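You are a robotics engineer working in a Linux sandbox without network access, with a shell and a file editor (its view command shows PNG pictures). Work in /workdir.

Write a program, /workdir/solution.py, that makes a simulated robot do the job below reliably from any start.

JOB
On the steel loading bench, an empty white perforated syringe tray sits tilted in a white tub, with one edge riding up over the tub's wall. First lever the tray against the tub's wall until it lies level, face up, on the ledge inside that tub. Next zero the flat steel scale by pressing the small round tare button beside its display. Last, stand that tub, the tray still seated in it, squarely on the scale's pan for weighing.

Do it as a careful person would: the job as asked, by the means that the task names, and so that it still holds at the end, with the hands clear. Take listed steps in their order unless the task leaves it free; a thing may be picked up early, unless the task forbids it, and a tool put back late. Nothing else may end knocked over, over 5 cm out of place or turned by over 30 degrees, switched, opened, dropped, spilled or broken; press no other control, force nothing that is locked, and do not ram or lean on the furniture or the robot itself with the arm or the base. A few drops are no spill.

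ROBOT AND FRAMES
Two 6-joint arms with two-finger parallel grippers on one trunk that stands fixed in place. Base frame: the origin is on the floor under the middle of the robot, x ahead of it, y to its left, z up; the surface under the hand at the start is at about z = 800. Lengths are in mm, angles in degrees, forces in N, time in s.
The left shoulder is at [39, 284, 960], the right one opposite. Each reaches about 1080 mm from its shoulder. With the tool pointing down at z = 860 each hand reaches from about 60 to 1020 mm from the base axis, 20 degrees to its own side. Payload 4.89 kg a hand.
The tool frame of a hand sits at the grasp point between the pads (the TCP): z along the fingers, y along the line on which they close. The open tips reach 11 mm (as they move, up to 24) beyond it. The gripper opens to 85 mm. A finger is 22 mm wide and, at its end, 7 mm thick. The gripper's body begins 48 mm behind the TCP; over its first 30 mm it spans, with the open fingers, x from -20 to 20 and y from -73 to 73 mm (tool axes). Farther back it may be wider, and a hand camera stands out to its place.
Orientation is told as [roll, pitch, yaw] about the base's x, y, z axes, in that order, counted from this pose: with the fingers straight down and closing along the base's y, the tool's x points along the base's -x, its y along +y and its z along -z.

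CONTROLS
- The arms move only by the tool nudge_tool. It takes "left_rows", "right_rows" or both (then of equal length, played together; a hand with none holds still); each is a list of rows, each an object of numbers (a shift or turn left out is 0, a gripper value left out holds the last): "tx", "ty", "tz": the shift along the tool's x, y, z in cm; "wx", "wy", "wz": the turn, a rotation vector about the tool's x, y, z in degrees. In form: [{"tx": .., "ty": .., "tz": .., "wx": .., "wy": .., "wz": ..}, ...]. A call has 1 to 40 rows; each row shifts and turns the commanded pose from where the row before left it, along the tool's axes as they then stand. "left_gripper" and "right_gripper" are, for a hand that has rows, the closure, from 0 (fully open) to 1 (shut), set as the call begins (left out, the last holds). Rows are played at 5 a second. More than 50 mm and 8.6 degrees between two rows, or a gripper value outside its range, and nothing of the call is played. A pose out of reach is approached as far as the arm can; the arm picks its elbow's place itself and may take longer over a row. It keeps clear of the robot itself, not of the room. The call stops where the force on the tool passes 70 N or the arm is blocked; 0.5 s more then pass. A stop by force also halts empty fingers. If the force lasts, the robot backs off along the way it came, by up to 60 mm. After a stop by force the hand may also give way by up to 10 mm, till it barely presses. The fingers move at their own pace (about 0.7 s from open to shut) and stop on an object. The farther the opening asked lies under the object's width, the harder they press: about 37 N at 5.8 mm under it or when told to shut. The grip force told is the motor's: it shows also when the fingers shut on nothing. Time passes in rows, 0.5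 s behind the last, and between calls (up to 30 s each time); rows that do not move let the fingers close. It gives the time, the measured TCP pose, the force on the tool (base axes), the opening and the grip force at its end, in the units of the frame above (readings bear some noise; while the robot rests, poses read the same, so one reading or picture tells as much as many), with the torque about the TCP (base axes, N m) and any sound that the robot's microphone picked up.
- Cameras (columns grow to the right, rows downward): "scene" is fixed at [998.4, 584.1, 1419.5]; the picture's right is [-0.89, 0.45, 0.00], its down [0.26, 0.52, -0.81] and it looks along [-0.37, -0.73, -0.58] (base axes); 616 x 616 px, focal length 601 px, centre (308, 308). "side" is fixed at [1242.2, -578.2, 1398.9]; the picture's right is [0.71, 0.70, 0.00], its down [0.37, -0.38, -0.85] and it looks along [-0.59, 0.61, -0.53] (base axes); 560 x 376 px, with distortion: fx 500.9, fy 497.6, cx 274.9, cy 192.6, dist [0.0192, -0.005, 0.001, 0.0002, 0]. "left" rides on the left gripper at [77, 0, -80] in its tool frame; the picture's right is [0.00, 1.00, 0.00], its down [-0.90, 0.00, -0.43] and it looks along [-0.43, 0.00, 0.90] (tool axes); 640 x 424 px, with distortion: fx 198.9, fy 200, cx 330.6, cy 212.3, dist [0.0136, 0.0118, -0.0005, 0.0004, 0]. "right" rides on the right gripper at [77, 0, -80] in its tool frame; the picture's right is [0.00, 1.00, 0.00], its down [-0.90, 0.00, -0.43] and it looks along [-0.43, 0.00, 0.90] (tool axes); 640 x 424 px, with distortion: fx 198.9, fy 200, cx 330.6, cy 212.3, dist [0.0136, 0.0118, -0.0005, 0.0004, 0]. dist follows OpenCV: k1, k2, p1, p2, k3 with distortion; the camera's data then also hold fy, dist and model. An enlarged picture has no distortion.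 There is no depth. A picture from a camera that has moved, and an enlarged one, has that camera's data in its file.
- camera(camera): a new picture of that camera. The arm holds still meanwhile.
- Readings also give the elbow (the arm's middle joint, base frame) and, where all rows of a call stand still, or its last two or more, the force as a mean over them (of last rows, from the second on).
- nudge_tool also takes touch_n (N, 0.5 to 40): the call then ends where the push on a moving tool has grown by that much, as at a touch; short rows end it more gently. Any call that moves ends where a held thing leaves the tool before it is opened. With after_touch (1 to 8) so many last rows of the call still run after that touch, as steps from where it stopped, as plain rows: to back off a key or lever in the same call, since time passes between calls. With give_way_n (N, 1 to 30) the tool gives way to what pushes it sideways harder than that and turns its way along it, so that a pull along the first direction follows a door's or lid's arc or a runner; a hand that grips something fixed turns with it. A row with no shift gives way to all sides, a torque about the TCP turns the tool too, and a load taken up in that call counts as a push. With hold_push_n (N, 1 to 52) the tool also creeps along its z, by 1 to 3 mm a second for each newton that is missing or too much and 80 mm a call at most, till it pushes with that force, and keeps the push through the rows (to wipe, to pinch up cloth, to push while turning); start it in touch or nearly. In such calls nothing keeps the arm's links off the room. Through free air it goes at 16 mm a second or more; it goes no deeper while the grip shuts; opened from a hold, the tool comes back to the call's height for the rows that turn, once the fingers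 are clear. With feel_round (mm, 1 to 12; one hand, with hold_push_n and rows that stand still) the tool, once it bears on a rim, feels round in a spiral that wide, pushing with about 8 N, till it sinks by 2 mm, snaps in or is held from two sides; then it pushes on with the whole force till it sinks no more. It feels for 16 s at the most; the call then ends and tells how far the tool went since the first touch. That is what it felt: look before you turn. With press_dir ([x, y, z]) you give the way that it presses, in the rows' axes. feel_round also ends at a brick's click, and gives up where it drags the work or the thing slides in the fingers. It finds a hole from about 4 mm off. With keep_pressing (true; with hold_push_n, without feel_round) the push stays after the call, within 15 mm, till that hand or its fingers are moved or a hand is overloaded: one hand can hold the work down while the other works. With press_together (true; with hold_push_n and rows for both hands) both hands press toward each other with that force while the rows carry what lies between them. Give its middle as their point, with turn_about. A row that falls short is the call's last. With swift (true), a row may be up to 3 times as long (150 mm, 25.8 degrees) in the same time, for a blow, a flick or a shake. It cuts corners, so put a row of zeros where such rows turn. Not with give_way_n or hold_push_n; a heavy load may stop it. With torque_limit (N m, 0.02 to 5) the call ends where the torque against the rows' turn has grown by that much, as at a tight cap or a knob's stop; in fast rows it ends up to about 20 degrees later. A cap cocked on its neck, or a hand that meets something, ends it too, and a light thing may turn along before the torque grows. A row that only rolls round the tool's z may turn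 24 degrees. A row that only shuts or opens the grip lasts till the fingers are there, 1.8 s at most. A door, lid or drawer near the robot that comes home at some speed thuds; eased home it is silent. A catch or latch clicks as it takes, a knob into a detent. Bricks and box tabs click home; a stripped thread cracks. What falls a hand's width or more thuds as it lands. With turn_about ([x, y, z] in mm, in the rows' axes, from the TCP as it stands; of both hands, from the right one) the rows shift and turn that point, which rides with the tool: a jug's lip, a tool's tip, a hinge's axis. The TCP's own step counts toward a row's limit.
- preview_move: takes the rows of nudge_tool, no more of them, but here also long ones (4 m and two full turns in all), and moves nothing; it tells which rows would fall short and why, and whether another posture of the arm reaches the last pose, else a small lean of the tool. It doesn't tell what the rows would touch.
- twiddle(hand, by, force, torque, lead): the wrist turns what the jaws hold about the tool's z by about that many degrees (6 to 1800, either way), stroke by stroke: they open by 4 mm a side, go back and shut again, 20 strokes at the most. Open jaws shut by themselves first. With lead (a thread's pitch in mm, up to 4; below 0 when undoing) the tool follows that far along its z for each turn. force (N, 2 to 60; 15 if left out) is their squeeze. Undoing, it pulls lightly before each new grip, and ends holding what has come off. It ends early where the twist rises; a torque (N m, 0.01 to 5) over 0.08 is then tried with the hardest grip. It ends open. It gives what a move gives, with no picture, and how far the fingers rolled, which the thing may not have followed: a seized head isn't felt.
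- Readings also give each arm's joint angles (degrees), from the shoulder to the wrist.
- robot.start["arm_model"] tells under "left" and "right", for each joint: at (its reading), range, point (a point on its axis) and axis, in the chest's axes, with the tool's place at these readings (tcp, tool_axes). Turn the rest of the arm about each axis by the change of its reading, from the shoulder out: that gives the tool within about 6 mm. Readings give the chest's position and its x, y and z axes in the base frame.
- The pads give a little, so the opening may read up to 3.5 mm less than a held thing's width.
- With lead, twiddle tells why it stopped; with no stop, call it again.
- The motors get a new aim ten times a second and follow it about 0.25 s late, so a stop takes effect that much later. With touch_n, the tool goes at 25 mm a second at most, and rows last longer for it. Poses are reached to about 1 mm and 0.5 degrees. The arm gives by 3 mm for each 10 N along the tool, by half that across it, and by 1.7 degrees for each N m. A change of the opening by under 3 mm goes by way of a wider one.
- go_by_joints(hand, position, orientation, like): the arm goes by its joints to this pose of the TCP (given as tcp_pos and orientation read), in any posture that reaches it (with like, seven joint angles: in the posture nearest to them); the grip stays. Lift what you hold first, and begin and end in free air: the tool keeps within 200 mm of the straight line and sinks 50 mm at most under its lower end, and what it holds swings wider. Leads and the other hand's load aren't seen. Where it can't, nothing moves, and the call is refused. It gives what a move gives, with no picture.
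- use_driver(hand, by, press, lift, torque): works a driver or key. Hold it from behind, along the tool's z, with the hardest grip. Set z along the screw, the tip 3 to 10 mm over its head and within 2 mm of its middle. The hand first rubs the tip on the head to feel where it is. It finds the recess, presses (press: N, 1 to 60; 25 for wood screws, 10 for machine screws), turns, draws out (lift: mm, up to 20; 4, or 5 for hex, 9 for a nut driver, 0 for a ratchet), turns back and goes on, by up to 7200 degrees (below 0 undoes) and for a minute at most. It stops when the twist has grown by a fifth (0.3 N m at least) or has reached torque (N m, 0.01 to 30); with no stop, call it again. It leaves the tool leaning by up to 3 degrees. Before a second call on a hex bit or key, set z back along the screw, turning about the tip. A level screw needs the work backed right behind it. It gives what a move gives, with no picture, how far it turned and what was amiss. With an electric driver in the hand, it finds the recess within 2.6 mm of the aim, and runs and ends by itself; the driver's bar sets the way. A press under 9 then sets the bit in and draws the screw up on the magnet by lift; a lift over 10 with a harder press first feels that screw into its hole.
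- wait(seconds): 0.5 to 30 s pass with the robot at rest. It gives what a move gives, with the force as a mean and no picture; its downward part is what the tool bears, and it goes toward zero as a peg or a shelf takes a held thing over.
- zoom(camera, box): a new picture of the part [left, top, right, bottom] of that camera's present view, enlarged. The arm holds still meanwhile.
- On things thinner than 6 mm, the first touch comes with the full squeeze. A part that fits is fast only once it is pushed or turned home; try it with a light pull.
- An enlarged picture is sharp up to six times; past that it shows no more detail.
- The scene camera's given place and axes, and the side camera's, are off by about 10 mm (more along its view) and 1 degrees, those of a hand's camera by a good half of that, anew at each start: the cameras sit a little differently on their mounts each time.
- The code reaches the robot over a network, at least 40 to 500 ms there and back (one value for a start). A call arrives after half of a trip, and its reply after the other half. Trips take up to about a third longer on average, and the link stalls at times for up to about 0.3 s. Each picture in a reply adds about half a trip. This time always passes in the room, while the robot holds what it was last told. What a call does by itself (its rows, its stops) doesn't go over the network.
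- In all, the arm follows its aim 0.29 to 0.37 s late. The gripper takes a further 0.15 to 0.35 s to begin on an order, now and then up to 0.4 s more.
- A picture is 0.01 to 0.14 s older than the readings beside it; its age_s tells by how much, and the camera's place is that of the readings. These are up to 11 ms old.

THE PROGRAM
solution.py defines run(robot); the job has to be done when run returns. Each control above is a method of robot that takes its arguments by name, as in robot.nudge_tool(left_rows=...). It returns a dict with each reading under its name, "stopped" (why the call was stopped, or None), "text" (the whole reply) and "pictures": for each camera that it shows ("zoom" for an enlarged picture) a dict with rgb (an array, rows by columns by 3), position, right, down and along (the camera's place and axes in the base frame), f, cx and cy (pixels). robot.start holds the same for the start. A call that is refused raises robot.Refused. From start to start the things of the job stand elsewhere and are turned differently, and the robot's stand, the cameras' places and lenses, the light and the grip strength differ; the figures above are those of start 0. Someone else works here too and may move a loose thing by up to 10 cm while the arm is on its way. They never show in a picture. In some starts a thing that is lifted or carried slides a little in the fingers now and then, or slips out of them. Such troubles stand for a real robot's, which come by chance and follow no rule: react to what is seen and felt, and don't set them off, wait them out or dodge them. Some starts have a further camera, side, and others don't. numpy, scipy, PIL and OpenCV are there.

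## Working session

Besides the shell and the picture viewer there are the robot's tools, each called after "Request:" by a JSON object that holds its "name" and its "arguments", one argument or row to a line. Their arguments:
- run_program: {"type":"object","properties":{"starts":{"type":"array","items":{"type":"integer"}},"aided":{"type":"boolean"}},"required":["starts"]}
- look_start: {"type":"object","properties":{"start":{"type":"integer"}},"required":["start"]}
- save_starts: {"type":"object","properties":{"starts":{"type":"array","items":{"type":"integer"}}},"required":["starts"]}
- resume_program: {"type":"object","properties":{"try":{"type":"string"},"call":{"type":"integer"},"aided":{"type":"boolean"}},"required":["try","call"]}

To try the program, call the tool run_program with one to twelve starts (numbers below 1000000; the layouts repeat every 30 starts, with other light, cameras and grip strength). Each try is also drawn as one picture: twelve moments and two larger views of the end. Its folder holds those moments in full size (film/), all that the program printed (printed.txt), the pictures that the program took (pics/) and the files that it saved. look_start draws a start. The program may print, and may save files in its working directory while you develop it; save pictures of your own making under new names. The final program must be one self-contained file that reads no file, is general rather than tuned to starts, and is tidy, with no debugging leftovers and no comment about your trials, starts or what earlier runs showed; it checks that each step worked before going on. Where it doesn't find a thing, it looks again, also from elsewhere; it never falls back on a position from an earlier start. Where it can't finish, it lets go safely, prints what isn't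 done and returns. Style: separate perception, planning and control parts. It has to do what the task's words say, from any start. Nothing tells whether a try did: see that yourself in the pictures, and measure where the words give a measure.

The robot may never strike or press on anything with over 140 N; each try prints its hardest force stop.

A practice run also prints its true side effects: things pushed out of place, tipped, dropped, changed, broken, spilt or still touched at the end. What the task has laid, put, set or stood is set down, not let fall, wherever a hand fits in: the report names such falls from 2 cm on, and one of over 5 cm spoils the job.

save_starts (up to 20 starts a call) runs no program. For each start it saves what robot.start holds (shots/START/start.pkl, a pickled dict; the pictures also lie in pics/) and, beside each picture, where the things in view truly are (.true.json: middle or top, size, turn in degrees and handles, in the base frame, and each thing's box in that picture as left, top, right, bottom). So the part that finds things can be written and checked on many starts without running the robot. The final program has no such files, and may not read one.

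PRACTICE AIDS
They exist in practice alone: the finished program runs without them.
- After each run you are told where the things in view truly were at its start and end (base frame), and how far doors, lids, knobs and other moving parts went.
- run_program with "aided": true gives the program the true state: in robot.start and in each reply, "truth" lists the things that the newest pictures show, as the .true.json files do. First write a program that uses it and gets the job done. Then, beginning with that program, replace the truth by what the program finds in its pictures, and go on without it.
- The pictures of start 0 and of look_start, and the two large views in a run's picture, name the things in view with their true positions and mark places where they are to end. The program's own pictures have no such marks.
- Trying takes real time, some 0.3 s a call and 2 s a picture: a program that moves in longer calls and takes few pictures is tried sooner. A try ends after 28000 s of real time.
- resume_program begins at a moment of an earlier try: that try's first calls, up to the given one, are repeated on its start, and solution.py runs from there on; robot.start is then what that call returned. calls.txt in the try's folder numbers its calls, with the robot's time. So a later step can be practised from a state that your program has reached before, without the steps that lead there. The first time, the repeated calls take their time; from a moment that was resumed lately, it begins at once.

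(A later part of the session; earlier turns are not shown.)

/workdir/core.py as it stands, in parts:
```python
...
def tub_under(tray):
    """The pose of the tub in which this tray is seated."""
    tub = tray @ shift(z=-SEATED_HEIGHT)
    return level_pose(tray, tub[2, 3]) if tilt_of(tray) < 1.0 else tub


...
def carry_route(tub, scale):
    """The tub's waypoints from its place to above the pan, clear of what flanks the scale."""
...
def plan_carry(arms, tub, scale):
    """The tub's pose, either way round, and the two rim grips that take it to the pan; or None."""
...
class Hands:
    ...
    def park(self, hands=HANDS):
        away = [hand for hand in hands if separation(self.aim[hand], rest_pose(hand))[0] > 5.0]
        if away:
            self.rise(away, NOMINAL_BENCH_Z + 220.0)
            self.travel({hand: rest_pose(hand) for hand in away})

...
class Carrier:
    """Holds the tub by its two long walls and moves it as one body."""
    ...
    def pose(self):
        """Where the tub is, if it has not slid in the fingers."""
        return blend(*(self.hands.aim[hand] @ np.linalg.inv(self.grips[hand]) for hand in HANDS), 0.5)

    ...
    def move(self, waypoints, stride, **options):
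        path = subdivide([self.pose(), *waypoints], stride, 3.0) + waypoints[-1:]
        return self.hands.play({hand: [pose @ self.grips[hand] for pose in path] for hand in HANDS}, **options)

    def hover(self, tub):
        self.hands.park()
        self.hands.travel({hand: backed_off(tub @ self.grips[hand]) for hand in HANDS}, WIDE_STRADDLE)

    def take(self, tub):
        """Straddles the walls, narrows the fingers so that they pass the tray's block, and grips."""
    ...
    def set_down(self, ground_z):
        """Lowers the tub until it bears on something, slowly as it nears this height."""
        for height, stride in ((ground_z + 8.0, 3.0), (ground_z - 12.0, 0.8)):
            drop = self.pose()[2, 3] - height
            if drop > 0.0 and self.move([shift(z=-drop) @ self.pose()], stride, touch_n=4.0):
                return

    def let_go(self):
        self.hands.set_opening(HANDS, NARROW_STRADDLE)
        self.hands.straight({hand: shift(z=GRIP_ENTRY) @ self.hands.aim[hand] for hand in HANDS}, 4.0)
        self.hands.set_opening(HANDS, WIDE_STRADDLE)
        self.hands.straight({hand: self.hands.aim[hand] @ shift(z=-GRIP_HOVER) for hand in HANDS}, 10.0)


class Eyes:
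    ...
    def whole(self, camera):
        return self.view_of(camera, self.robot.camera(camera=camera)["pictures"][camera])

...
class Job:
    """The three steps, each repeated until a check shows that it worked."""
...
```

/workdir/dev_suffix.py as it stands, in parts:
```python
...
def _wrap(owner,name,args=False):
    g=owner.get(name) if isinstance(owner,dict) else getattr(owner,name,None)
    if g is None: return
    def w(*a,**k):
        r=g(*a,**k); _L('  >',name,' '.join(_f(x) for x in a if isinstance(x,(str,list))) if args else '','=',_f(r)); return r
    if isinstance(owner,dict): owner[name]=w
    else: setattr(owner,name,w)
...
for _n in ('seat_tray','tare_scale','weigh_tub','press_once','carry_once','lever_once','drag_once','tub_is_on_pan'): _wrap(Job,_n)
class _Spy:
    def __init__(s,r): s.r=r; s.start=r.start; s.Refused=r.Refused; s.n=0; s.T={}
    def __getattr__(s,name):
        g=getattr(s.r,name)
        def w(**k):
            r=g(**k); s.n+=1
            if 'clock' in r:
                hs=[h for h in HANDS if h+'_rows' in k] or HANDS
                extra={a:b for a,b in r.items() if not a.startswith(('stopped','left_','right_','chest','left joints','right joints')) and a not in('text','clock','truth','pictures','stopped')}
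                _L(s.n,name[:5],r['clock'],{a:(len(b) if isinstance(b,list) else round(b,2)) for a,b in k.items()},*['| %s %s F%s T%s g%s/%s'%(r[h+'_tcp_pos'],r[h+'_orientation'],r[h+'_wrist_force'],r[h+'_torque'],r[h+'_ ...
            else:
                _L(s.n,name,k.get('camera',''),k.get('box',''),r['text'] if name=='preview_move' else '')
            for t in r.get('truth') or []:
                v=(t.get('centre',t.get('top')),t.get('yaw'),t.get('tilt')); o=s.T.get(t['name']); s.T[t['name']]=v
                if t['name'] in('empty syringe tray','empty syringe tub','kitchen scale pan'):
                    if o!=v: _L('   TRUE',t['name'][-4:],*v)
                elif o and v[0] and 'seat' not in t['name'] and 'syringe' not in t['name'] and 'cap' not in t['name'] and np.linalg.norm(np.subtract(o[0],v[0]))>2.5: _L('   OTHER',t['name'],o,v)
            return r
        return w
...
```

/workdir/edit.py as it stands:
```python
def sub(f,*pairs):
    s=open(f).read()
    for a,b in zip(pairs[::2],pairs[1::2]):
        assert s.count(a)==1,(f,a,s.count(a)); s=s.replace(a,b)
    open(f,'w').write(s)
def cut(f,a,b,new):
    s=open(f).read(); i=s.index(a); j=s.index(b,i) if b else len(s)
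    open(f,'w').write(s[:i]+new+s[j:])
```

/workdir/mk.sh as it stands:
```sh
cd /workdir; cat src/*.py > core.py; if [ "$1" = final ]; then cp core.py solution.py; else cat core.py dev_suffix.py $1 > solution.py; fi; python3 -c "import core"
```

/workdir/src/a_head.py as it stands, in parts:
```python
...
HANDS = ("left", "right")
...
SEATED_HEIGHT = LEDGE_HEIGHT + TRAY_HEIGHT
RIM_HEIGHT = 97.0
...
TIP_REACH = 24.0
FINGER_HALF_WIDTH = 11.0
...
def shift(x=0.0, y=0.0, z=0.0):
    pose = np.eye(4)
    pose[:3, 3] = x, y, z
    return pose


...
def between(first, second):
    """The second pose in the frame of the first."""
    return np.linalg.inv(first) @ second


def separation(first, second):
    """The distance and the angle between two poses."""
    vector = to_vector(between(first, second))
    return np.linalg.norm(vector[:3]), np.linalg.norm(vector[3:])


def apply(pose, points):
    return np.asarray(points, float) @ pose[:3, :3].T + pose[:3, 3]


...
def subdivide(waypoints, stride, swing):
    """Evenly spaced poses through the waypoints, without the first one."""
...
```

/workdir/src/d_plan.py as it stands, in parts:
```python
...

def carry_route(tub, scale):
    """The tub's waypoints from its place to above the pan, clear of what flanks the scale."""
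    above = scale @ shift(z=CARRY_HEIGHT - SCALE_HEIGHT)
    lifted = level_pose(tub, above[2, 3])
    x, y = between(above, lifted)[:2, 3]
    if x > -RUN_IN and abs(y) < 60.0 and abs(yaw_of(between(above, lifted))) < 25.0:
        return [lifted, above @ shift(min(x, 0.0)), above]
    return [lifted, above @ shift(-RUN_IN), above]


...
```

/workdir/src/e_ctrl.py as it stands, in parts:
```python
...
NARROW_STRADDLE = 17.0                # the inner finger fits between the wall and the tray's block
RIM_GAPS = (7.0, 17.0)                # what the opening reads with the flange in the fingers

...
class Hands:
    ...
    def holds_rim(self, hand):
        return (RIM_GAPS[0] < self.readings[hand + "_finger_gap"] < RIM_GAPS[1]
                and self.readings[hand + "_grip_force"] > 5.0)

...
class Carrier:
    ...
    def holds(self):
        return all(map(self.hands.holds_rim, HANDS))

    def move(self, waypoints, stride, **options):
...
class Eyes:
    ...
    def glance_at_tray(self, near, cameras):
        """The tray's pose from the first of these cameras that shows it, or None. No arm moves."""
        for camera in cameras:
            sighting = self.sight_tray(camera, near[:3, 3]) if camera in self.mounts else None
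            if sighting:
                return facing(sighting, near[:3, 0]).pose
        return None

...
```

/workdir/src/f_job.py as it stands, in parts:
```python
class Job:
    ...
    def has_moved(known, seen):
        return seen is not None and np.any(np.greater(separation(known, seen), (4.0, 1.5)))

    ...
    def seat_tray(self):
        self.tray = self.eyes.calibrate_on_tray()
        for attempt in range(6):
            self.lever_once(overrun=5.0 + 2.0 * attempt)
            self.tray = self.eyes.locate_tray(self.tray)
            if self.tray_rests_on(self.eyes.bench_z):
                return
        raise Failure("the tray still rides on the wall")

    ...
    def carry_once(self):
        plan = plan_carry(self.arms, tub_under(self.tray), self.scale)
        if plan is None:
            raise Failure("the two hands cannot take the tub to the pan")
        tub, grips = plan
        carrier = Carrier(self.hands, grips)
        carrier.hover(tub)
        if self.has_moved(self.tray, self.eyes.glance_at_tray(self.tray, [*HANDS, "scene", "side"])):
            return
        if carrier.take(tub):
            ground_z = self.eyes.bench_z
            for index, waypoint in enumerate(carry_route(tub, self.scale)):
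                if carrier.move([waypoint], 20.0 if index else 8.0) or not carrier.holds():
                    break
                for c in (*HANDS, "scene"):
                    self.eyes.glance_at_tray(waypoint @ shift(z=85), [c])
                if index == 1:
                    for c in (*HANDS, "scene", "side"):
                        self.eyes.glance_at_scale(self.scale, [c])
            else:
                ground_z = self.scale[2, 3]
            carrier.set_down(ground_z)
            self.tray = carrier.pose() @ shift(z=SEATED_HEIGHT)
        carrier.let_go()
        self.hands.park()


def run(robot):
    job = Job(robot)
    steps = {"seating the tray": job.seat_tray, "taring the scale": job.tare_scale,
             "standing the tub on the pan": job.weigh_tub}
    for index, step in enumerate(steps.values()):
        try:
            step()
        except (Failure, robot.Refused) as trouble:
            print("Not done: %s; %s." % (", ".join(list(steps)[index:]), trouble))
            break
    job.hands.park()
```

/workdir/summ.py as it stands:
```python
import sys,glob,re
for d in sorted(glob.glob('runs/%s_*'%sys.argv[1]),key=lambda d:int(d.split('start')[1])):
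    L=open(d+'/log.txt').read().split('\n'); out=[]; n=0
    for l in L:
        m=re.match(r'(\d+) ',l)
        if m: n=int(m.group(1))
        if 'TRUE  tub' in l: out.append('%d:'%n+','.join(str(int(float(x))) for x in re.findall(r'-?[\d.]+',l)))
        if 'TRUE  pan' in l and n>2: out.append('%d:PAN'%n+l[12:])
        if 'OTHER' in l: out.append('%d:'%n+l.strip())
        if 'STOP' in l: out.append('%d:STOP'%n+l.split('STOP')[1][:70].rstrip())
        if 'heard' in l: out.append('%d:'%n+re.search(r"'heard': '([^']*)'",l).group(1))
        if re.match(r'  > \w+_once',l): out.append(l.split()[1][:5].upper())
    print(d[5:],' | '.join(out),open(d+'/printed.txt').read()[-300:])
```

```bash
cd /workdir && for s in 013_start2 014_start9; do grep -E "^(44|45|49|57|61) " runs/$s/log.txt | sed 's/{[^}]*}//; s/, / /g' | cut -c1-260; done; for d in runs/01[34]_*; do echo $d $(grep -E "^(4[4-9]) nudge" $d/log.txt | tail -1 | grep -o "g[0-9.]*/[0-9.]*") $(grep plan_carry $d/log.txt | cut -d' ' -f12-); done
cat > x_carry.py <<'E'
def _carry_once(self):
    tub, grips = plan_carry(self.arms, tub_under(self.tray), self.scale)
    carrier = Carrier(self.hands, grips); carrier.hover(tub); self.eyes.whole('scene')
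    carrier.take(tub); route=carry_route(tub,self.scale)
    carrier.move(route[:1],8.)
    for w in subdivide(route,40,8): carrier.move([w],10.)
    carrier.set_down(self.scale[2,3]); self.tray = carrier.pose() @ shift(z=SEATED_HEIGHT); carrier.let_go(); self.hands.park()
Job.carry_once=_carry_once
E
sh mk.sh x_carry.py
```

```text
44 nudge 88.0  | [595.4 -116.9 902.8] [-0.3 -14.0 -32.0] F[-1.2 -2.9 0.8] T[-0.13 0.02 -0.02] g12.2/36.7 | [471.8 -310.8 899.9] [0.4 -14.0 -32.0] F[0.5 1.4 0.0] T[0.14 -0.17 0.03] g12.0/37.2  
45 nudge 90.2  | [595.7 -116.4 946.6] [-0.4 -14.0 -31.8] F[-0.7 -0.8 -1.7] T[-0.33 0.23 0.14] g12.2/37.2 | [473.0 -310.6 943.5] [0.5 -14.0 -31.9] F[0.4 2.7 -0.6] T[0.33 -0.21 0.04] g12.0/36.5  
49 nudge 96.2  | [601.7 286.6 946.0] [-0.1 -14.0 0.1] F[-1.1 -2.8 -1.1] T[-0.13 0.06 0.03] g12.2/37.0 | [599.6 56.8 941.6] [0.1 -13.9 0.3] F[0.7 3.2 0.3] T[0.16 -0.06 -0.13] g12.4/37.1  
57 nudge 102.3  | [862.2 286.5 947.3] [0.5 -14.0 0.1] F[-0.5 2.9 -2.1] T[0.17 -0.05 0.13] g12.3/37.1 | [859.0 57.3 943.2] [-0.2 -13.9 0.3] F[0.6 -2.9 -0.8] T[-0.03 0.01 -0.05] g11.8/37.1  
61 nudge 105.3  | [860.9 286.9 935.6] [0.1 -14.1 0.2] F[-0.2 0.7 -0.6] T[-0.15 0.03 0.07] g12.3/36.6 | [858.6 57.2 931.8] [-0.1 -13.9 0.4] F[0.4 -0.1 0.4] T[0.08 -0.01 0.0] g11.8/36.3 STOP row 6 (left hand): touch 
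44 nudge 93.1  | [562.3 -6.0 900.0] [-0.3 -13.8 -20.4] F[-1.6 0.1 0.6] T[-0.28 0.04 -0.09] g11.9/38.6 | [482.7 -221.4 903.2] [0.3 -20.9 -20.5] F[0.0 -0.4 -1.6] T[0.26 0.13 0.01] g11.8/38.9  
45 nudge 95.3  | [562.1 -5.5 945.4] [-0.5 -13.8 -20.5] F[0.3 -0.7 0.0] T[-0.26 0.37 -0.19] g11.9/39.6 | [482.4 -220.8 948.6] [0.5 -20.9 -20.6] F[-0.2 -0.3 -3.2] T[0.07 -0.29 0.06] g11.8/38.4  
49 nudge 100.7  | [631.1 285.8 945.9] [0.2 -14.1 0.1] F[0.0 -1.5 -1.5] T[-0.29 -0.07 -0.03] g11.9/38.9 | [633.5 56.2 950.0] [0.2 -20.7 0.2] F[0.1 1.3 -2.3] T[0.16 0.04 -0.03] g11.8/39.4  
57 nudge 107.1  | [891.9 285.8 945.4] [0.3 -14.1 0.2] F[-0.2 2.1 -1.5] T[-0.04 0.06 -0.09] g11.9/38.8 | [894.2 56.3 949.1] [0.0 -21.1 0.3] F[0.4 -1.8 -1.1] T[0.0 -0.08 0.04] g12.5/38.2  
61 nudge 110.8  | [891.9 286.2 926.1] [0.2 -14.1 0.3] F[-0.2 0.7 -1.5] T[-0.16 0.06 -0.02] g11.9/38.6 | [894.2 56.7 929.0] [0.1 -21.2 0.2] F[0.3 -2.6 -0.4] T[0.13 -0.08 -0.03] g12.5/39.3  
runs/013_start0 g11.8/36.9 g12.1/36.5 {left:[0.0 115.3 100.4 y180.0 t166.0], right:[0.0 -115.3 100.9 y180.0 t152.0]})
runs/013_start12 g11.7/29.0 g12.0/28.7 {left:[0.0 115.3 100.4 y180.0 t166.0], right:[-45.0 -115.3 100.5 y180.0 t145.0]})
runs/013_start2 g12.2/37.0 g12.4/37.1 {left:[0.0 115.3 100.4 y180.0 t166.0], right:[0.0 -115.3 100.4 y180.0 t166.0]})
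runs/013_start3 g11.9/35.9 g12.2/35.8 {left:[0.0 115.3 100.4 y180.0 t166.0], right:[-60.0 -115.3 100.5 y180.0 t145.0]})
runs/014_start10 g12.1/26.3 g12.3/27.3 {left:[0.0 115.3 100.4 y180.0 t166.0], right:[0.0 -115.3 100.8 y180.0 t159.0]})
runs/014_start11 g12.0/28.2 g11.7/28.0 {left:[0.0 115.3 100.4 y180.0 t166.0], right:[-45.0 -115.3 100.5 y180.0 t145.0]})
runs/014_start4 g11.9/30.9 g12.3/30.4 {left:[0.0 115.3 100.4 y180.0 t166.0], right:[0.0 -115.3 100.5 y180.0 t145.0]})
runs/014_start5 g11.9/31.0 g12.3/30.9 {left:[0.0 115.3 100.4 y180.0 t166.0], right:[0.0 -115.3 100.8 y180.0 t159.0]})
runs/014_start6 g12.1/35.1 g12.1/34.6 {left:[0.0 115.3 100.8 y180.0 t159.0], right:[0.0 -115.3 100.5 y180.0 t145.0]})
runs/014_start7 g12.0/30.1 g11.9/29.1 {left:[0.0 115.3 100.4 y180.0 t166.0], right:[0.0 -115.3 100.8 y180.0 t159.0]})
runs/014_start8 g12.1/43.9 g11.9/44.0 {left:[0.0 115.3 100.4 y180.0 t166.0], right:[0.0 -115.3 100.4 y180.0 t166.0]})
runs/014_start9 g11.9/38.9 g11.8/39.4 {left:[0.0 115.3 100.4 y180.0 t166.0], right:[0.0 -115.3 100.8 y180.0 t159.0]})
```

Request:
{"name": "run_program", "arguments": {
  "starts": [2],
  "aided": true
}}

```text
start 2: the program ran to its end; ended at 145 s after 73 calls; force stops 0; side effects: none; picture: runs/015_start2/film.png
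truly, at the start (base frame, mm): empty syringe tray middle [462.0, -168.0, 900.0], turned -32.0 degrees; seat of tub A438 top [537.0, -215.0, 866.0], turned -32.0 degrees; tare button middle [718.0, 92.0, 819.0], slid to -0.0 (shut 0.0, open 2.0); empty syringe tub middle [537.0, -215.0, 848.0], turned -32.0 degrees; kitchen scale pan top [862.0, 170.0, 818.0], turned -90.0 degrees; sponge middle [534.0, 200.0, 816.0]; magnifying glass middle [539.0, 395.0, 809.0], turned -85.0 degrees; bench scale middle [844.0, 170.0, 809.0], turned -90.0 degrees; marker cap middle [822.0, -137.0, 808.0], turned 8.0 degrees; sound sample syringe middle [611.0, -632.0, 809.0], turned -87.0 degrees; tip cap middle [577.0, -634.0, 808.0], turned -87.0 degrees; felt marker middle [815.0, -84.0, 808.0], turned 8.0 degrees; batch card middle [654.0, 420.0, 800.0], turned -86.0 degrees; reject pot lid middle [940.0, -120.0, 916.0], turned -90.0 degrees
truly, at the end (base frame, mm): empty syringe tray middle [864.0, 168.0, 893.0], turned 0.0 degrees; seat of tub A438 top [867.0, 169.0, 884.0], turned 0.0 degrees; tare button middle [718.0, 92.0, 819.0], slid to -0.0 (shut 0.0, open 2.0); empty syringe tub middle [867.0, 169.0, 866.0], turned 0.0 degrees; kitchen scale pan top [862.0, 170.0, 818.0], turned -90.0 degrees; tip cap middle [577.0, -634.0, 808.0], turned -87.0 degrees; tip cap middle [577.0, -661.0, 808.0], turned -92.0 degrees; sound sample syringe middle [611.0, -632.0, 809.0], turned -87.0 degrees; tip cap middle [577.0, -698.0, 808.0], turned -88.0 degrees; wiping cloth middle [628.0, 618.0, 801.0], its own corners [[525.0, 718.0, 803.0], [526.0, 521.0, 801.0], [724.0, 521.0, 801.0], [723.0, 718.0, 802.0]], 100% lying open; sound sample syringe middle [611.0, -662.0,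 809.0], turned -92.0 degrees; magnifying glass middle [539.0, 395.0, 809.0], turned -85.0 degrees; tip cap middle [577.0, -725.0, 808.0], turned -94.0 degrees; steel sample dish middle [610.0, -680.0, 811.0], turned -90.0 degrees; sound sample syringe middle [611.0, -697.0, 809.0], turned -88.0 degrees; cracked sample syringe middle [611.0, -727.0, 809.0], turned -94.0 degrees
truly, parts that move: tare button slides from 0 (shut) to 2 (open) mm: -0 at the start, -0 to -0 on the way, -0 at the end
```

```bash
cd /workdir && sed -n '/^44 /,/carry/p' runs/015_start2/log.txt | grep -v "TRUE tray" | sed 's/{[^}]*}//; s/, / /g; s/ T\[[^]]*\]//g; s/| \[[^]]*\] \[[^]]*\]//g' | tr -d '\n' | sed 's/\([0-9][0-9] nudge\)/\n\1/g' | cut -c1-170 | head -28
```

```text
44 nudge 87.9   F[0.5 0.9 -0.4] g11.9/36.2  F[-0.5 -1.1 0.7] g11.8/36.8     TRUE  tub [537.0 -216.0 848.0] -32.0 0
45 nudge 90.0   F[0.6 0.2 -0.9] g11.9/36.8  F[-1.0 -0.1 -1.6] g11.8/36.7     TRUE  tub [538.0 -217.0 893.0] -32.0 0
46 nudge 91.8   F[0.8 0.9 -2.5] g11.9/37.0  F[-0.7 -0.8 -0.6] g11.8/36.9     TRUE  tub [544.0 -177.0 894.0] -29.0 0
47 nudge 93.5   F[0.9 4.1 -1.8] g11.9/37.0  F[-2.2 -3.5 -0.2] g11.8/36.6     TRUE  tub [551.0 -139.0 893.0] -26.0 0
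48 nudge 95.3   F[0.5 -0.9 -1.3] g11.9/36.6  F[-1.9 0.3 -1.8] g11.8/37.0     TRUE  tub [557.0 -100.0 895.0] -22.0 0
49 nudge 97.1   F[1.1 -2.9 -1.6] g11.9/37.0  F[-1.6 3.2 -1.0] g11.8/36.6     TRUE  tub [565.0 -61.0 895.0] -19.0 0
50 nudge 98.8   F[1.2 2.3 -0.1] g11.9/36.3  F[-0.4 -2.0 -1.2] g11.8/37.0     TRUE  tub [572.0 -22.0 894.0] -16.0 0
51 nudge 100.7   F[-0.3 3.6 -0.4] g11.9/36.8  F[-2.4 -2.9 -1.9] g11.8/37.1     TRUE  tub [578.0 17.0 894.0] -13.0 0
52 nudge 102.5   F[1.2 3.1 -0.9] g11.9/36.7  F[-1.6 -2.4 -1.9] g11.8/36.8     TRUE  tub [584.0 54.0 894.0] -9.0 0
53 nudge 104.2   F[1.5 4.0 -0.3] g12.6/37.4  F[-0.6 -3.4 -2.3] g11.8/36.6     TRUE  tub [593.0 92.0 893.0] -7.0 1
54 nudge 106.1   F[0.7 -3.5 0.0] g12.6/36.8  F[0.4 3.2 -3.6] g11.8/36.3     TRUE  tub [600.0 130.0 893.0] -3.0 1
55 nudge 107.9   F[0.9 -5.8 0.9] g12.6/36.9  F[-0.5 6.0 -4.4] g11.8/36.3     TRUE  tub [606.0 169.0 892.0] 0.0 2
56 nudge 109.6   F[-1.2 -1.3 -0.4] g12.6/36.9  F[0.5 0.7 -2.1] g11.8/37.1     TRUE  tub [644.0 170.0 892.0] 0.0 1
57 nudge 111.4   F[-0.1 -2.8 -0.9] g12.6/36.9  F[-0.5 2.1 -1.5] g11.8/36.7     TRUE  tub [680.0 169.0 891.0] 0.0 1
58 nudge 113.1   F[1.6 -2.1 0.6] g12.6/36.9  F[-1.8 2.2 -2.3] g11.8/36.8     TRUE  tub [717.0 168.0 890.0] 0.0 2
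59 nudge 114.9   F[0.9 1.9 -0.6] g12.6/37.3  F[-0.1 -2.1 -1.5] g11.8/36.8     TRUE  tub [756.0 169.0 891.0] 0.0 2
60 nudge 116.7   F[-0.4 -2.5 0.1] g12.6/36.6  F[-0.5 2.8 -3.3] g11.8/36.7     TRUE  tub [792.0 168.0 891.0] 0.0 2
61 nudge 118.4   F[0.6 -1.1 0.8] g12.6/36.8  F[0.0 1.0 -2.4] g11.8/36.8     TRUE  tub [829.0 169.0 891.0] 0.0 2
62 nudge 120.2   F[-0.8 -3.3 0.5] g12.6/36.7  F[0.6 3.7 -3.0] g11.8/36.8     TRUE  tub [867.0 169.0 891.0] 0.0 2
63 nudge 122.6   F[-0.1 -1.8 1.2] g12.6/36.4  F[0.6 1.7 -3.7] g11.8/36.9     TRUE  tub [866.0 169.0 872.0] 0.0 2
64 nudge 124.2   F[0.8 0.5 1.1] g12.6/36.7  F[0.1 -0.2 -2.2] g11.8/36.8 STOP row 5 (left hand): touch    TRUE  tub [866.0 169.0 870.0] 0.0 2
65 nudge 126.4   F[0.2 0.1 -0.3] g16.4/0.1  F[0.4 0.0 -0.5] g17.1/0.0     TRUE  tub [867.0 169.0 866.0] 0.0 0
66 nudge 128.0   F[0.0 0.6 0.3] g16.4/0.1  F[0.1 0.8 -0.3] g17.1/0.0  
67 nudge 130.1   F[-0.2 0.4 0.2] g31.5/0.0  F[0.4 0.1 -0.2] g31.9/0.0  
68 nudge 131.7   F[1.1 0.0 0.3] g31.5/0.1  F[0.0 0.0 -0.4] g31.9/0.0  
69 nudge 132.9   F[-0.3 0.3 0.7] g31.5/0.0  F[0.4 1.3 0.6] g31.9/0.2  
70 nudge 137.4   F[0.5 -0.3 0.8] g31.5/0.1  F[1.3 -0.1 0.0] g31.9/0.0  
```

```bash
cd /workdir && python3 - <<'E'
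from edit import *
sub('src/d_plan.py','''def carry_route(''','''def grip_depth(grip):
    """How far the finger tips reach under the rim."""
    return RIM_HEIGHT - min(apply(grip, [side * FINGER_HALF_WIDTH, 0.0, TIP_REACH])[2] for side in (-1, 1))


def carry_route(''')
sub('src/e_ctrl.py','''        return all(map(self.hands.holds_rim, HANDS))
''','''        return all(self.hands.holds_rim(hand) and grip_depth(self.grips[hand]) > LEAST_GRIP_DEPTH for hand in HANDS)

    def allow_for_slide(self, seen_tub):
        """Takes the grips to be what a picture shows. Tells whether the tub had slid."""
        slid = differ(self.pose(), seen_tub, 2.5, 1.2)
        if slid:
            self.grips = {hand: between(seen_tub, self.hands.aim[hand]) for hand in HANDS}
        return slid
''',"RIM_GAPS = ","LEAST_GRIP_DEPTH = 7.0\nRIM_GAPS = ")
sub('src/a_head.py','''def apply(pose''','''def differ(first, second, distance, angle):
    return bool(np.any(np.greater(separation(first, second), (distance, angle))))


def apply(pose''')
sub('src/f_job.py',"np.any(np.greater(separation(known, seen), (4.0, 1.5)))","differ(known, seen, 4.0, 1.5)","overrun=5.0 +","overrun=7.0 +")
cut('src/f_job.py','''        if carrier.take(tub):''','''def run(''','''        if carrier.take(tub):
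            arrived = self.bring_over_pan(carrier)
            carrier.set_down(self.scale[2, 3] if arrived else self.eyes.bench_z)
            self.tray = carrier.pose() @ shift(z=SEATED_HEIGHT)
        carrier.let_go()
        self.hands.park()

    def bring_over_pan(self, carrier):
        """Carries the tub in short legs and looks after each how it hangs. False if the hold fails."""
        route = carry_route(carrier.pose(), self.scale)
        for waypoint in route[:1] + subdivide(route, 130.0, 30.0):
            for _ in range(3):
                if carrier.move([waypoint], 12.0) or not carrier.holds():
                    return False
                seen = self.eyes.glance_at_tray(waypoint @ shift(z=SEATED_HEIGHT), [*HANDS, "scene"])
                if seen is None or not carrier.allow_for_slide(seen @ shift(z=-SEATED_HEIGHT)):
                    break
                if not carrier.holds():
                    return False
        return True


''')
sub('dev_suffix.py',"class _Spy:","_wrap(Carrier,'allow_for_slide')\nclass _Spy:")
sub('summ.py',"        if 'OTHER'","        if 'allow_for_slide  = True' in l: out.append('SLID')\n        if 'OTHER'",
"        if 'TRUE  tub' in l: out.append('%d:'%n+','.join(str(int(float(x))) for x in re.findall(r'-?[\\d.]+',l)))",
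"""        if 'TRUE  tub' in l:
            v=[int(float(x)) for x in re.findall(r'-?[\\d.]+',l)]
            if not out or max(abs(a-b) for a,b in zip(v[:3],last))>2: out.append('%d:'%n+','.join(map(str,v))); last=v""")
E
sh mk.sh
```

```text
(no output)
```

Request:
{"name": "run_program", "arguments": {
  "starts": [1,13,14,15,16,17,18,19,20],
  "aided": true
}}

```text
start 1: the program ran to its end; ended at 151 s after 69 calls; force stops 0; side effects: none; picture: runs/016_start1/film.png
truly, at the start (base frame, mm): empty syringe tray middle [509.0, -246.0, 900.0], turned -2.0 degrees; seat of tub A438 top [598.0, -249.0, 866.0], turned -2.0 degrees; tare button middle [752.0, 42.0, 819.0], slid to -0.0 (shut 0.0, open 2.0); empty syringe tub middle [598.0, -249.0, 848.0], turned -2.0 degrees; kitchen scale pan top [896.0, 120.0, 818.0], turned -90.0 degrees; sponge middle [568.0, 150.0, 816.0]; magnifying glass middle [573.0, 345.0, 809.0], turned -85.0 degrees; batch card middle [688.0, 370.0, 800.0], turned -86.0 degrees
truly, at the end (base frame, mm): empty syringe tray middle [896.0, 122.0, 893.0], turned 0.0 degrees; seat of tub A438 top [898.0, 123.0, 884.0], turned 0.0 degrees; tare button middle [752.0, 42.0, 819.0], slid to -0.0 (shut 0.0, open 2.0); empty syringe tub middle [898.0, 123.0, 866.0], turned 0.0 degrees; kitchen scale pan top [896.0, 120.0, 818.0], turned -90.0 degrees; tip cap middle [627.0, -684.0, 808.0], turned -87.0 degrees; tip cap middle [627.0, -711.0, 808.0], turned -92.0 degrees; wiping cloth middle [678.0, 568.0, 801.0], its own corners [[575.0, 668.0, 803.0], [576.0, 471.0, 801.0], [774.0, 471.0, 801.0], [773.0, 668.0, 802.0]], 100% lying open; sound sample syringe middle [661.0, -682.0, 809.0], turned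 -87.0 degrees; tip cap middle [627.0, -748.0, 808.0], turned -88.0 degrees; sound sample syringe middle [661.0, -712.0, 809.0], turned -92.0 degrees; magnifying glass middle [573.0, 345.0, 809.0], turned -85.0 degrees; steel sample dish middle [660.0, -730.0, 811.0], turned -90.0 degrees; tip cap middle [627.0, -775.0, 808.0], turned -94.0 degrees; sound sample syringe middle [661.0, -747.0, 809.0], turned -88.0 degrees
truly, parts that move: tare button slides from 0 (shut) to 2 (open) mm: -0 at the start, -0 to -0 on the way, -0 at the end; spray bottle trigger turns from 0 (shut) to 20 (open) degrees: -0 at the start, -0 to -0 on the way, -0 at the end

start 13: the program ran to its end; ended at 157 s after 89 calls; force stops 0; side effects: none; picture: runs/016_start13/film.png
truly, at the start (base frame, mm): empty syringe tray middle [593.0, -223.0, 900.0], turned 173.0 degrees; seat of tub A438 top [505.0, -213.0, 866.0], turned 173.0 degrees; tare button middle [770.0, 142.0, 819.0], slid to -0.0 (shut 0.0, open 2.0); empty syringe tub middle [505.0, -213.0, 848.0], turned 173.0 degrees; kitchen scale pan top [914.0, 220.0, 818.0], turned -90.0 degrees; sponge middle [586.0, 250.0, 816.0]
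truly, at the end (base frame, mm): empty syringe tray middle [911.0, 224.0, 893.0], turned 180.0 degrees; seat of tub A438 top [909.0, 224.0, 884.0], turned 180.0 degrees; tare button middle [770.0, 142.0, 819.0], slid to -0.0 (shut 0.0, open 2.0); empty syringe tub middle [909.0, 224.0, 866.0], turned 180.0 degrees; kitchen scale pan top [914.0, 220.0, 818.0], turned -90.0 degrees; tip cap middle [577.0, -584.0, 808.0], turned -87.0 degrees; tip cap middle [577.0, -611.0, 808.0], turned -92.0 degrees; tip cap middle [577.0, -648.0, 808.0], turned -88.0 degrees; tip cap middle [577.0, -675.0, 808.0], turned -94.0 degrees; sound sample syringe middle [611.0, -582.0, 809.0], turned -87.0 degrees; sound sample syringe middle [611.0, -612.0, 809.0], turned -92.0 degrees; steel sample dish middle [610.0, -630.0, 811.0], turned -90.0 degrees; sound sample syringe middle [611.0, -647.0, 809.0], turned -88.0 degrees; magnifying glass middle [591.0, 445.0, 809.0], turned -85.0 degrees; cracked sample syringe middle [611.0, -677.0, 809.0], turned -94.0 degrees; wiping cloth middle [628.0, 668.0, 801.0], its own corners [[525.0, 768.0, 803.0], [526.0, 571.0, 801.0], [724.0, 571.0, 801.0], [723.0, 768.0, 802.0]], 100% lying open
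truly, parts that move: tare button slides from 0 (shut) to 2 (open) mm: -0 at the start, -0 to -0 on the way, -0 at the end; spray bottle trigger turns from 0 (shut) to 20 (open) degrees: -0 at the start, -0 to -0 on the way, -0 at the end

start 14: the program ran to its end; ended at 154 s after 69 calls; force stops 0; side effects: none; picture: runs/016_start14/film.png
truly, at the start (base frame, mm): empty syringe tray middle [614.0, -183.0, 900.0], turned -66.0 degrees; seat of tub A438 top [651.0, -264.0, 866.0], turned -66.0 degrees; tare button middle [746.0, 92.0, 819.0], slid to -0.0 (shut 0.0, open 2.0); empty syringe tub middle [651.0, -264.0, 848.0], turned -66.0 degrees; kitchen scale pan top [890.0, 170.0, 818.0], turned -90.0 degrees; sponge middle [562.0, 200.0, 816.0]; magnifying glass middle [567.0, 395.0, 809.0], turned -85.0 degrees; batch card middle [682.0, 420.0, 800.0], turned -86.0 degrees; bench scale middle [872.0, 170.0, 809.0], turned -90.0 degrees
truly, at the end (base frame, mm): empty syringe tray middle [890.0, 170.0, 893.0], turned 0.0 degrees; seat of tub A438 top [892.0, 170.0, 884.0], turned 0.0 degrees; tare button middle [746.0, 92.0, 819.0], slid to -0.0 (shut 0.0, open 2.0); empty syringe tub middle [892.0, 170.0, 866.0], turned 0.0 degrees; kitchen scale pan top [890.0, 170.0, 818.0], turned -90.0 degrees; magnifying glass middle [567.0, 395.0, 809.0], turned -85.0 degrees; tip cap middle [627.0, -698.0, 808.0], turned -88.0 degrees; sound sample syringe middle [661.0, -632.0, 809.0], turned -87.0 degrees; tip cap middle [627.0, -725.0, 808.0], turned -94.0 degrees; sound sample syringe middle [661.0, -662.0, 809.0], turned -92.0 degrees; wiping cloth middle [678.0, 618.0, 801.0], its own corners [[575.0, 718.0, 803.0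], [576.0, 521.0, 801.0], [774.0, 521.0, 801.0], [773.0, 718.0, 802.0]], 100% lying open; steel sample dish middle [660.0, -680.0, 811.0], turned -90.0 degrees; sound sample syringe middle [661.0, -697.0, 809.0], turned -88.0 degrees; cracked sample syringe middle [661.0, -727.0, 809.0], turned -94.0 degrees; batch card middle [682.0, 420.0, 800.0], turned -86.0 degrees
truly, parts that move: tare button slides from 0 (shut) to 2 (open) mm: -0 at the start, -0 to -0 on the way, -0 at the end; spray bottle trigger turns from 0 (shut) to 20 (open) degrees: -0 at the start, -0 to -0 on the way, -0 at the end

start 15: the program ran to its end; ended at 151 s after 73 calls; force stops 0; side effects: none; picture: runs/016_start15/film.png
truly, at the start (base frame, mm): empty syringe tray middle [575.0, -253.0, 900.0], turned 150.0 degrees; seat of tub A438 top [498.0, -209.0, 866.0], turned 150.0 degrees; tare button middle [794.0, 0.0, 819.0], slid to -0.0 (shut 0.0, open 2.0); empty syringe tub middle [498.0, -209.0, 848.0], turned 150.0 degrees; kitchen scale pan top [938.0, 78.0, 818.0], turned -90.0 degrees; sponge middle [610.0, 108.0, 816.0]; magnifying glass middle [615.0, 303.0, 809.0], turned -85.0 degrees; batch card middle [730.0, 328.0, 800.0], turned -86.0 degrees; ink pad middle [885.0, 298.0, 808.0], turned -90.0 degrees; spray bottle trigger middle [1018.0, 312.0, 1025.0], turned to -0.0 degrees (shut 0.0, open 20.0); sound sample syringe middle [661.0, -682.0, 809.0], turned -87.0 degrees; tip cap middle [627.0, -684.0, 808.0], turned -87.0 degrees; bench scale middle [920.0, 78.0, 809.0], turned -90.0 degrees
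truly, at the end (base frame, mm): empty syringe tray middle [938.0, 81.0, 893.0], turned -180.0 degrees; seat of tub A438 top [936.0, 81.0, 884.0], turned -180.0 degrees; tare button middle [794.0, 0.0, 819.0], slid to -0.0 (shut 0.0, open 2.0); empty syringe tub middle [936.0, 81.0, 866.0], turned -180.0 degrees; kitchen scale pan top [938.0, 78.0, 818.0], turned -90.0 degrees; tip cap middle [627.0, -684.0, 808.0], turned -87.0 degrees; tip cap middle [627.0, -711.0, 808.0], turned -92.0 degrees; wiping cloth middle [678.0, 568.0, 801.0], its own corners [[575.0, 668.0, 803.0], [576.0, 471.0, 801.0], [774.0, 471.0, 801.0], [773.0, 668.0, 802.0]], 100% lying open; sound sample syringe middle [661.0, -682.0, 809.0], turned -87.0 degrees; tip cap middle [627.0, -748.0, 808.0], turned -88.0 degrees; sound sample syringe middle [661.0, -712.0, 809.0], turned -92.0 degrees; steel sample dish middle [660.0, -730.0, 811.0], turned -90.0 degrees; tip cap middle [627.0, -775.0, 808.0], turned -94.0 degrees; sound sample syringe middle [661.0, -747.0, 809.0], turned -88.0 degrees
truly, parts that move: tare button slides from 0 (shut) to 2 (open) mm: -0 at the start, -0 to -0 on the way, -0 at the end; spray bottle trigger turns from 0 (shut) to 20 (open) degrees: -0 at the start, -0 to -0 on the way, -0 at the end

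start 16: the program ran to its end; ended at 133 s after 67 calls; force stops 0; side effects: none; picture: runs/016_start16/film.png
truly, at the start (base frame, mm): empty syringe tray middle [580.0, -32.0, 900.0], turned -131.0 degrees; seat of tub A438 top [522.0, -99.0, 866.0], turned -131.0 degrees; tare button middle [768.0, 92.0, 819.0], slid to -0.0 (shut 0.0, open 2.0); empty syringe tub middle [522.0, -99.0, 848.0], turned -131.0 degrees; kitchen scale pan top [912.0, 170.0, 818.0], turned -90.0 degrees; sponge middle [584.0, 200.0, 816.0]; magnifying glass middle [589.0, 395.0, 809.0], turned -85.0 degrees; batch card middle [704.0, 420.0, 800.0], turned -86.0 degrees; marker cap middle [822.0, -137.0, 808.0], turned 8.0 degrees; felt marker middle [815.0, -84.0, 808.0], turned 8.0 degrees
truly, at the end (base frame, mm): empty syringe tray middle [913.0, 171.0, 893.0], turned 180.0 degrees; seat of tub A438 top [911.0, 171.0, 884.0], turned 180.0 degrees; tare button middle [768.0, 92.0, 819.0], slid to -0.0 (shut 0.0, open 2.0); empty syringe tub middle [911.0, 171.0, 866.0], turned 180.0 degrees; kitchen scale pan top [912.0, 170.0, 818.0], turned -90.0 degrees; tip cap middle [577.0, -634.0, 808.0], turned -87.0 degrees; tip cap middle [577.0, -661.0, 808.0], turned -92.0 degrees; tip cap middle [577.0, -698.0, 808.0], turned -88.0 degrees; sound sample syringe middle [611.0, -662.0, 809.0], turned -92.0 degrees; wiping cloth middle [628.0, 618.0, 801.0], its own corners [[525.0, 718.0, 803.0], [526.0, 521.0, 801.0], [724.0, 521.0, 801.0], [723.0, 718.0, 802.0]], 100% lying open; tip cap middle [577.0, -725.0, 808.0], turned -94.0 degrees; steel sample dish middle [610.0, -680.0, 811.0], turned -90.0 degrees; sound sample syringe middle [611.0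, -697.0, 809.0], turned -88.0 degrees; magnifying glass middle [589.0, 395.0, 809.0], turned -85.0 degrees; cracked sample syringe middle [611.0, -727.0, 809.0], turned -94.0 degrees
truly, parts that move: tare button slides from 0 (shut) to 2 (open) mm: -0 at the start, -0 to -0 on the way, -0 at the end; spray bottle trigger turns from 0 (shut) to 20 (open) degrees: -0 at the start, -0 to -0 on the way, -0 at the end

start 17: the program ran to its end; ended at 152 s after 73 calls; force stops 0; side effects: none; picture: runs/016_start17/film.png
truly, at the start (base frame, mm): empty syringe tray middle [418.0, -254.0, 900.0], turned -22.0 degrees; seat of tub A438 top [501.0, -287.0, 866.0], turned -22.0 degrees; tare button middle [794.0, 43.0, 819.0], slid to -0.0 (shut 0.0, open 2.0); empty syringe tub middle [501.0, -287.0, 848.0], turned -22.0 degrees; kitchen scale pan top [938.0, 121.0, 818.0], turned -90.0 degrees; sponge middle [610.0, 151.0, 816.0]; tip cap middle [627.0, -633.0, 808.0], turned -87.0 degrees; sound sample syringe middle [661.0, -632.0, 809.0], turned -87.0 degrees; tip cap middle [627.0, -661.0, 808.0], turned -92.0 degrees; magnifying glass middle [615.0, 346.0, 809.0], turned -85.0 degrees; sound sample syringe middle [661.0, -662.0, 809.0], turned -92.0 degrees
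truly, at the end (base frame, mm): empty syringe tray middle [938.0, 127.0, 893.0], turned 1.0 degrees; seat of tub A438 top [940.0, 124.0, 884.0], turned 1.0 degrees; tare button middle [794.0, 43.0, 819.0], slid to -0.0 (shut 0.0, open 2.0); empty syringe tub middle [940.0, 124.0, 866.0], turned 1.0 degrees; kitchen scale pan top [938.0, 121.0, 818.0], turned -90.0 degrees; tip cap middle [627.0, -633.0, 808.0], turned -87.0 degrees; tip cap middle [627.0, -661.0, 808.0], turned -92.0 degrees; tip cap middle [627.0, -698.0, 808.0], turned -88.0 degrees; sound sample syringe middle [661.0, -632.0, 809.0], turned -87.0 degrees; tip cap middle [628.0, -724.0, 808.0], turned -94.0 degrees; sound sample syringe middle [661.0, -662.0, 809.0], turned -92.0 degrees; steel sample dish middle [660.0, -680.0, 811.0], turned -90.0 degrees; wiping cloth middle [678.0, 618.0, 801.0], its own corners [[575.0, 718.0, 803.0], [576.0, 521.0, 801.0], [774.0, 521.0, 801.0], [773.0, 719.0, 802.0]], 100% lying open; sound sample syringe middle [661.0, -697.0, 809.0], turned -88.0 degrees; cracked sample syringe middle [661.0, -727.0, 809.0], turned -94.0 degrees; magnifying glass middle [615.0, 346.0, 809.0], turned -85.0 degrees
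truly, parts that move: tare button slides from 0 (shut) to 2 (open) mm: -0 at the start, -0 to -0 on the way, -0 at the end

start 18: the program ran to its end; ended at 134 s after 78 calls; force stops 0; side effects: none; picture: runs/016_start18/film.png
truly, at the start (base frame, mm): empty syringe tray middle [446.0, -243.0, 900.0], turned 5.0 degrees; seat of tub A438 top [535.0, -236.0, 866.0], turned 5.0 degrees; tare button middle [692.0, 92.0, 819.0], slid to -0.0 (shut 0.0, open 2.0); empty syringe tub middle [535.0, -236.0, 848.0], turned 5.0 degrees; kitchen scale pan top [836.0, 170.0, 818.0], turned -90.0 degrees; sponge middle [508.0, 200.0, 816.0]; magnifying glass middle [513.0, 395.0, 809.0], turned -85.0 degrees; batch card middle [628.0, 420.0, 800.0], turned -86.0 degrees; bench scale middle [818.0, 170.0, 809.0], turned -90.0 degrees; tip cap middle [577.0, -634.0, 808.0], turned -87.0 degrees; sound sample syringe middle [611.0, -632.0, 809.0], turned -87.0 degrees
truly, at the end (base frame, mm): empty syringe tray middle [837.0, 172.0, 893.0], turned 0.0 degrees; seat of tub A438 top [839.0, 172.0, 884.0], turned 0.0 degrees; tare button middle [692.0, 92.0, 819.0], slid to -0.0 (shut 0.0, open 2.0); empty syringe tub middle [839.0, 172.0, 866.0], turned 0.0 degrees; kitchen scale pan top [836.0, 170.0, 818.0], turned -90.0 degrees; tip cap middle [577.0, -634.0, 808.0], turned -87.0 degrees; tip cap middle [577.0, -661.0, 808.0], turned -92.0 degrees; sound sample syringe middle [611.0, -632.0, 809.0], turned -87.0 degrees; magnifying glass middle [513.0, 395.0, 809.0], turned -85.0 degrees; tip cap middle [577.0, -698.0, 808.0], turned -88.0 degrees; sound sample syringe middle [611.0, -662.0, 809.0], turned -92.0 degrees; wiping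 cloth middle [628.0, 618.0, 801.0], its own corners [[525.0, 718.0, 803.0], [526.0, 521.0, 801.0], [724.0, 521.0, 801.0], [723.0, 718.0, 802.0]], 100% lying open; tip cap middle [577.0, -725.0, 808.0], turned -94.0 degrees; steel sample dish middle [610.0, -680.0, 811.0], turned -90.0 degrees; sound sample syringe middle [611.0, -697.0, 809.0], turned -88.0 degrees; cracked sample syringe middle [611.0, -727.0, 809.0], turned -94.0 degrees
truly, parts that move: tare button slides from 0 (shut) to 2 (open) mm: -0 at the start, -0 to -0 on the way, -0 at the end; spray bottle trigger turns from 0 (shut) to 20 (open) degrees: -0 at the start, -0 to -0 on the way, -0 at the end

start 19: the program ran to its end; ended at 146 s after 67 calls; force stops 0; side effects: none; picture: runs/016_start19/film.png
truly, at the start (base frame, mm): empty syringe tray middle [596.0, -180.0, 900.0], turned -66.0 degrees; seat of tub A438 top [632.0, -261.0, 866.0], turned -66.0 degrees; tare button middle [794.0, 47.0, 819.0], slid to -0.0 (shut 0.0, open 2.0); empty syringe tub middle [632.0, -261.0, 848.0], turned -66.0 degrees; kitchen scale pan top [938.0, 125.0, 818.0], turned -90.0 degrees; sponge middle [610.0, 155.0, 816.0]; magnifying glass middle [615.0, 350.0, 809.0], turned -85.0 degrees
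truly, at the end (base frame, mm): empty syringe tray middle [938.0, 127.0, 893.0], turned 0.0 degrees; seat of tub A438 top [940.0, 127.0, 884.0], turned 0.0 degrees; tare button middle [794.0, 47.0, 819.0], slid to -0.0 (shut 0.0, open 2.0); empty syringe tub middle [940.0, 127.0, 866.0], turned 0.0 degrees; kitchen scale pan top [938.0, 125.0, 818.0], turned -90.0 degrees; tip cap middle [627.0, -634.0, 808.0], turned -87.0 degrees; sound sample syringe middle [661.0, -632.0, 809.0], turned -87.0 degrees; tip cap middle [627.0, -725.0, 808.0], turned -94.0 degrees; wiping cloth middle [678.0, 618.0, 801.0], its own corners [[575.0, 718.0, 803.0], [576.0, 521.0, 801.0], [774.0, 521.0, 801.0], [773.0, 718.0, 802.0]], 100% lying open; steel sample dish middle [660.0, -680.0, 811.0], turned -90.0 degrees; cracked sample syringe middle [661.0, -727.0, 809.0], turned -94.0 degrees; magnifying glass middle [615.0, 350.0, 809.0], turned -85.0 degrees
truly, parts that move: tare button slides from 0 (shut) to 2 (open) mm: -0 at the start, -0 to -0 on the way, -0 at the end; spray bottle trigger turns from 0 (shut) to 20 (open) degrees: -0 at the start, -0 to -0 on the way, -0 at the end

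start 20: the program ran to its end; ended at 143 s after 71 calls; force stops 0; side effects: none; picture: runs/016_start20/film.png
truly, at the start (base frame, mm): empty syringe tray middle [565.0, -153.0, 900.0], turned 97.0 degrees; seat of tub A438 top [555.0, -65.0, 866.0], turned 97.0 degrees; tare button middle [744.0, 40.0, 819.0], slid to -0.0 (shut 0.0, open 2.0); empty syringe tub middle [555.0, -65.0, 848.0], turned 97.0 degrees; kitchen scale pan top [888.0, 118.0, 818.0], turned -90.0 degrees; sponge middle [560.0, 148.0, 816.0]; magnifying glass middle [565.0, 343.0, 809.0], turned -85.0 degrees; batch card middle [680.0, 368.0, 800.0], turned -86.0 degrees; ink pad middle [835.0, 338.0, 808.0], turned -90.0 degrees; spray bottle trigger middle [968.0, 353.0, 1025.0], turned to -0.0 degrees (shut 0.0, open 20.0); bench scale middle [870.0, 118.0, 809.0], turned -90.0 degrees; rubber stamp middle [820.0, 468.0, 839.0], turned -90.0 degrees; spray bottle middle [980.0, 318.0, 935.0], turned -70.0 degrees
truly, at the end (base frame, mm): empty syringe tray middle [885.0, 117.0, 893.0], turned 180.0 degrees; seat of tub A438 top [883.0, 116.0, 884.0], turned 180.0 degrees; tare button middle [744.0, 40.0, 819.0], slid to -0.0 (shut 0.0, open 2.0); empty syringe tub middle [883.0, 116.0, 866.0], turned 180.0 degrees; kitchen scale pan top [888.0, 118.0, 818.0], turned -90.0 degrees; tip cap middle [577.0, -634.0, 808.0], turned -87.0 degrees; tip cap middle [577.0, -661.0, 808.0], turned -92.0 degrees; sound sample syringe middle [611.0, -632.0, 809.0], turned -87.0 degrees; tip cap middle [577.0, -698.0, 808.0], turned -88.0 degrees; sound sample syringe middle [611.0, -662.0, 809.0], turned -92.0 degrees; tip cap middle [577.0, -725.0, 808.0],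 turned -94.0 degrees; wiping cloth middle [628.0, 618.0, 801.0], its own corners [[525.0, 718.0, 803.0], [526.0, 521.0, 801.0], [724.0, 521.0, 801.0], [723.0, 718.0, 802.0]], 100% lying open; steel sample dish middle [610.0, -680.0, 811.0], turned -90.0 degrees; sound sample syringe middle [611.0, -697.0, 809.0], turned -88.0 degrees; cracked sample syringe middle [611.0, -727.0, 809.0], turned -94.0 degrees; magnifying glass middle [565.0, 343.0, 809.0], turned -85.0 degrees
truly, parts that move: tare button slides from 0 (shut) to 2 (open) mm: -0 at the start, -0 to -0 on the way, -0 at the end; spray bottle trigger turns from 0 (shut) to 20 (open) degrees: -0 at the start, -0 to -0 on the way, -0 at the end
```

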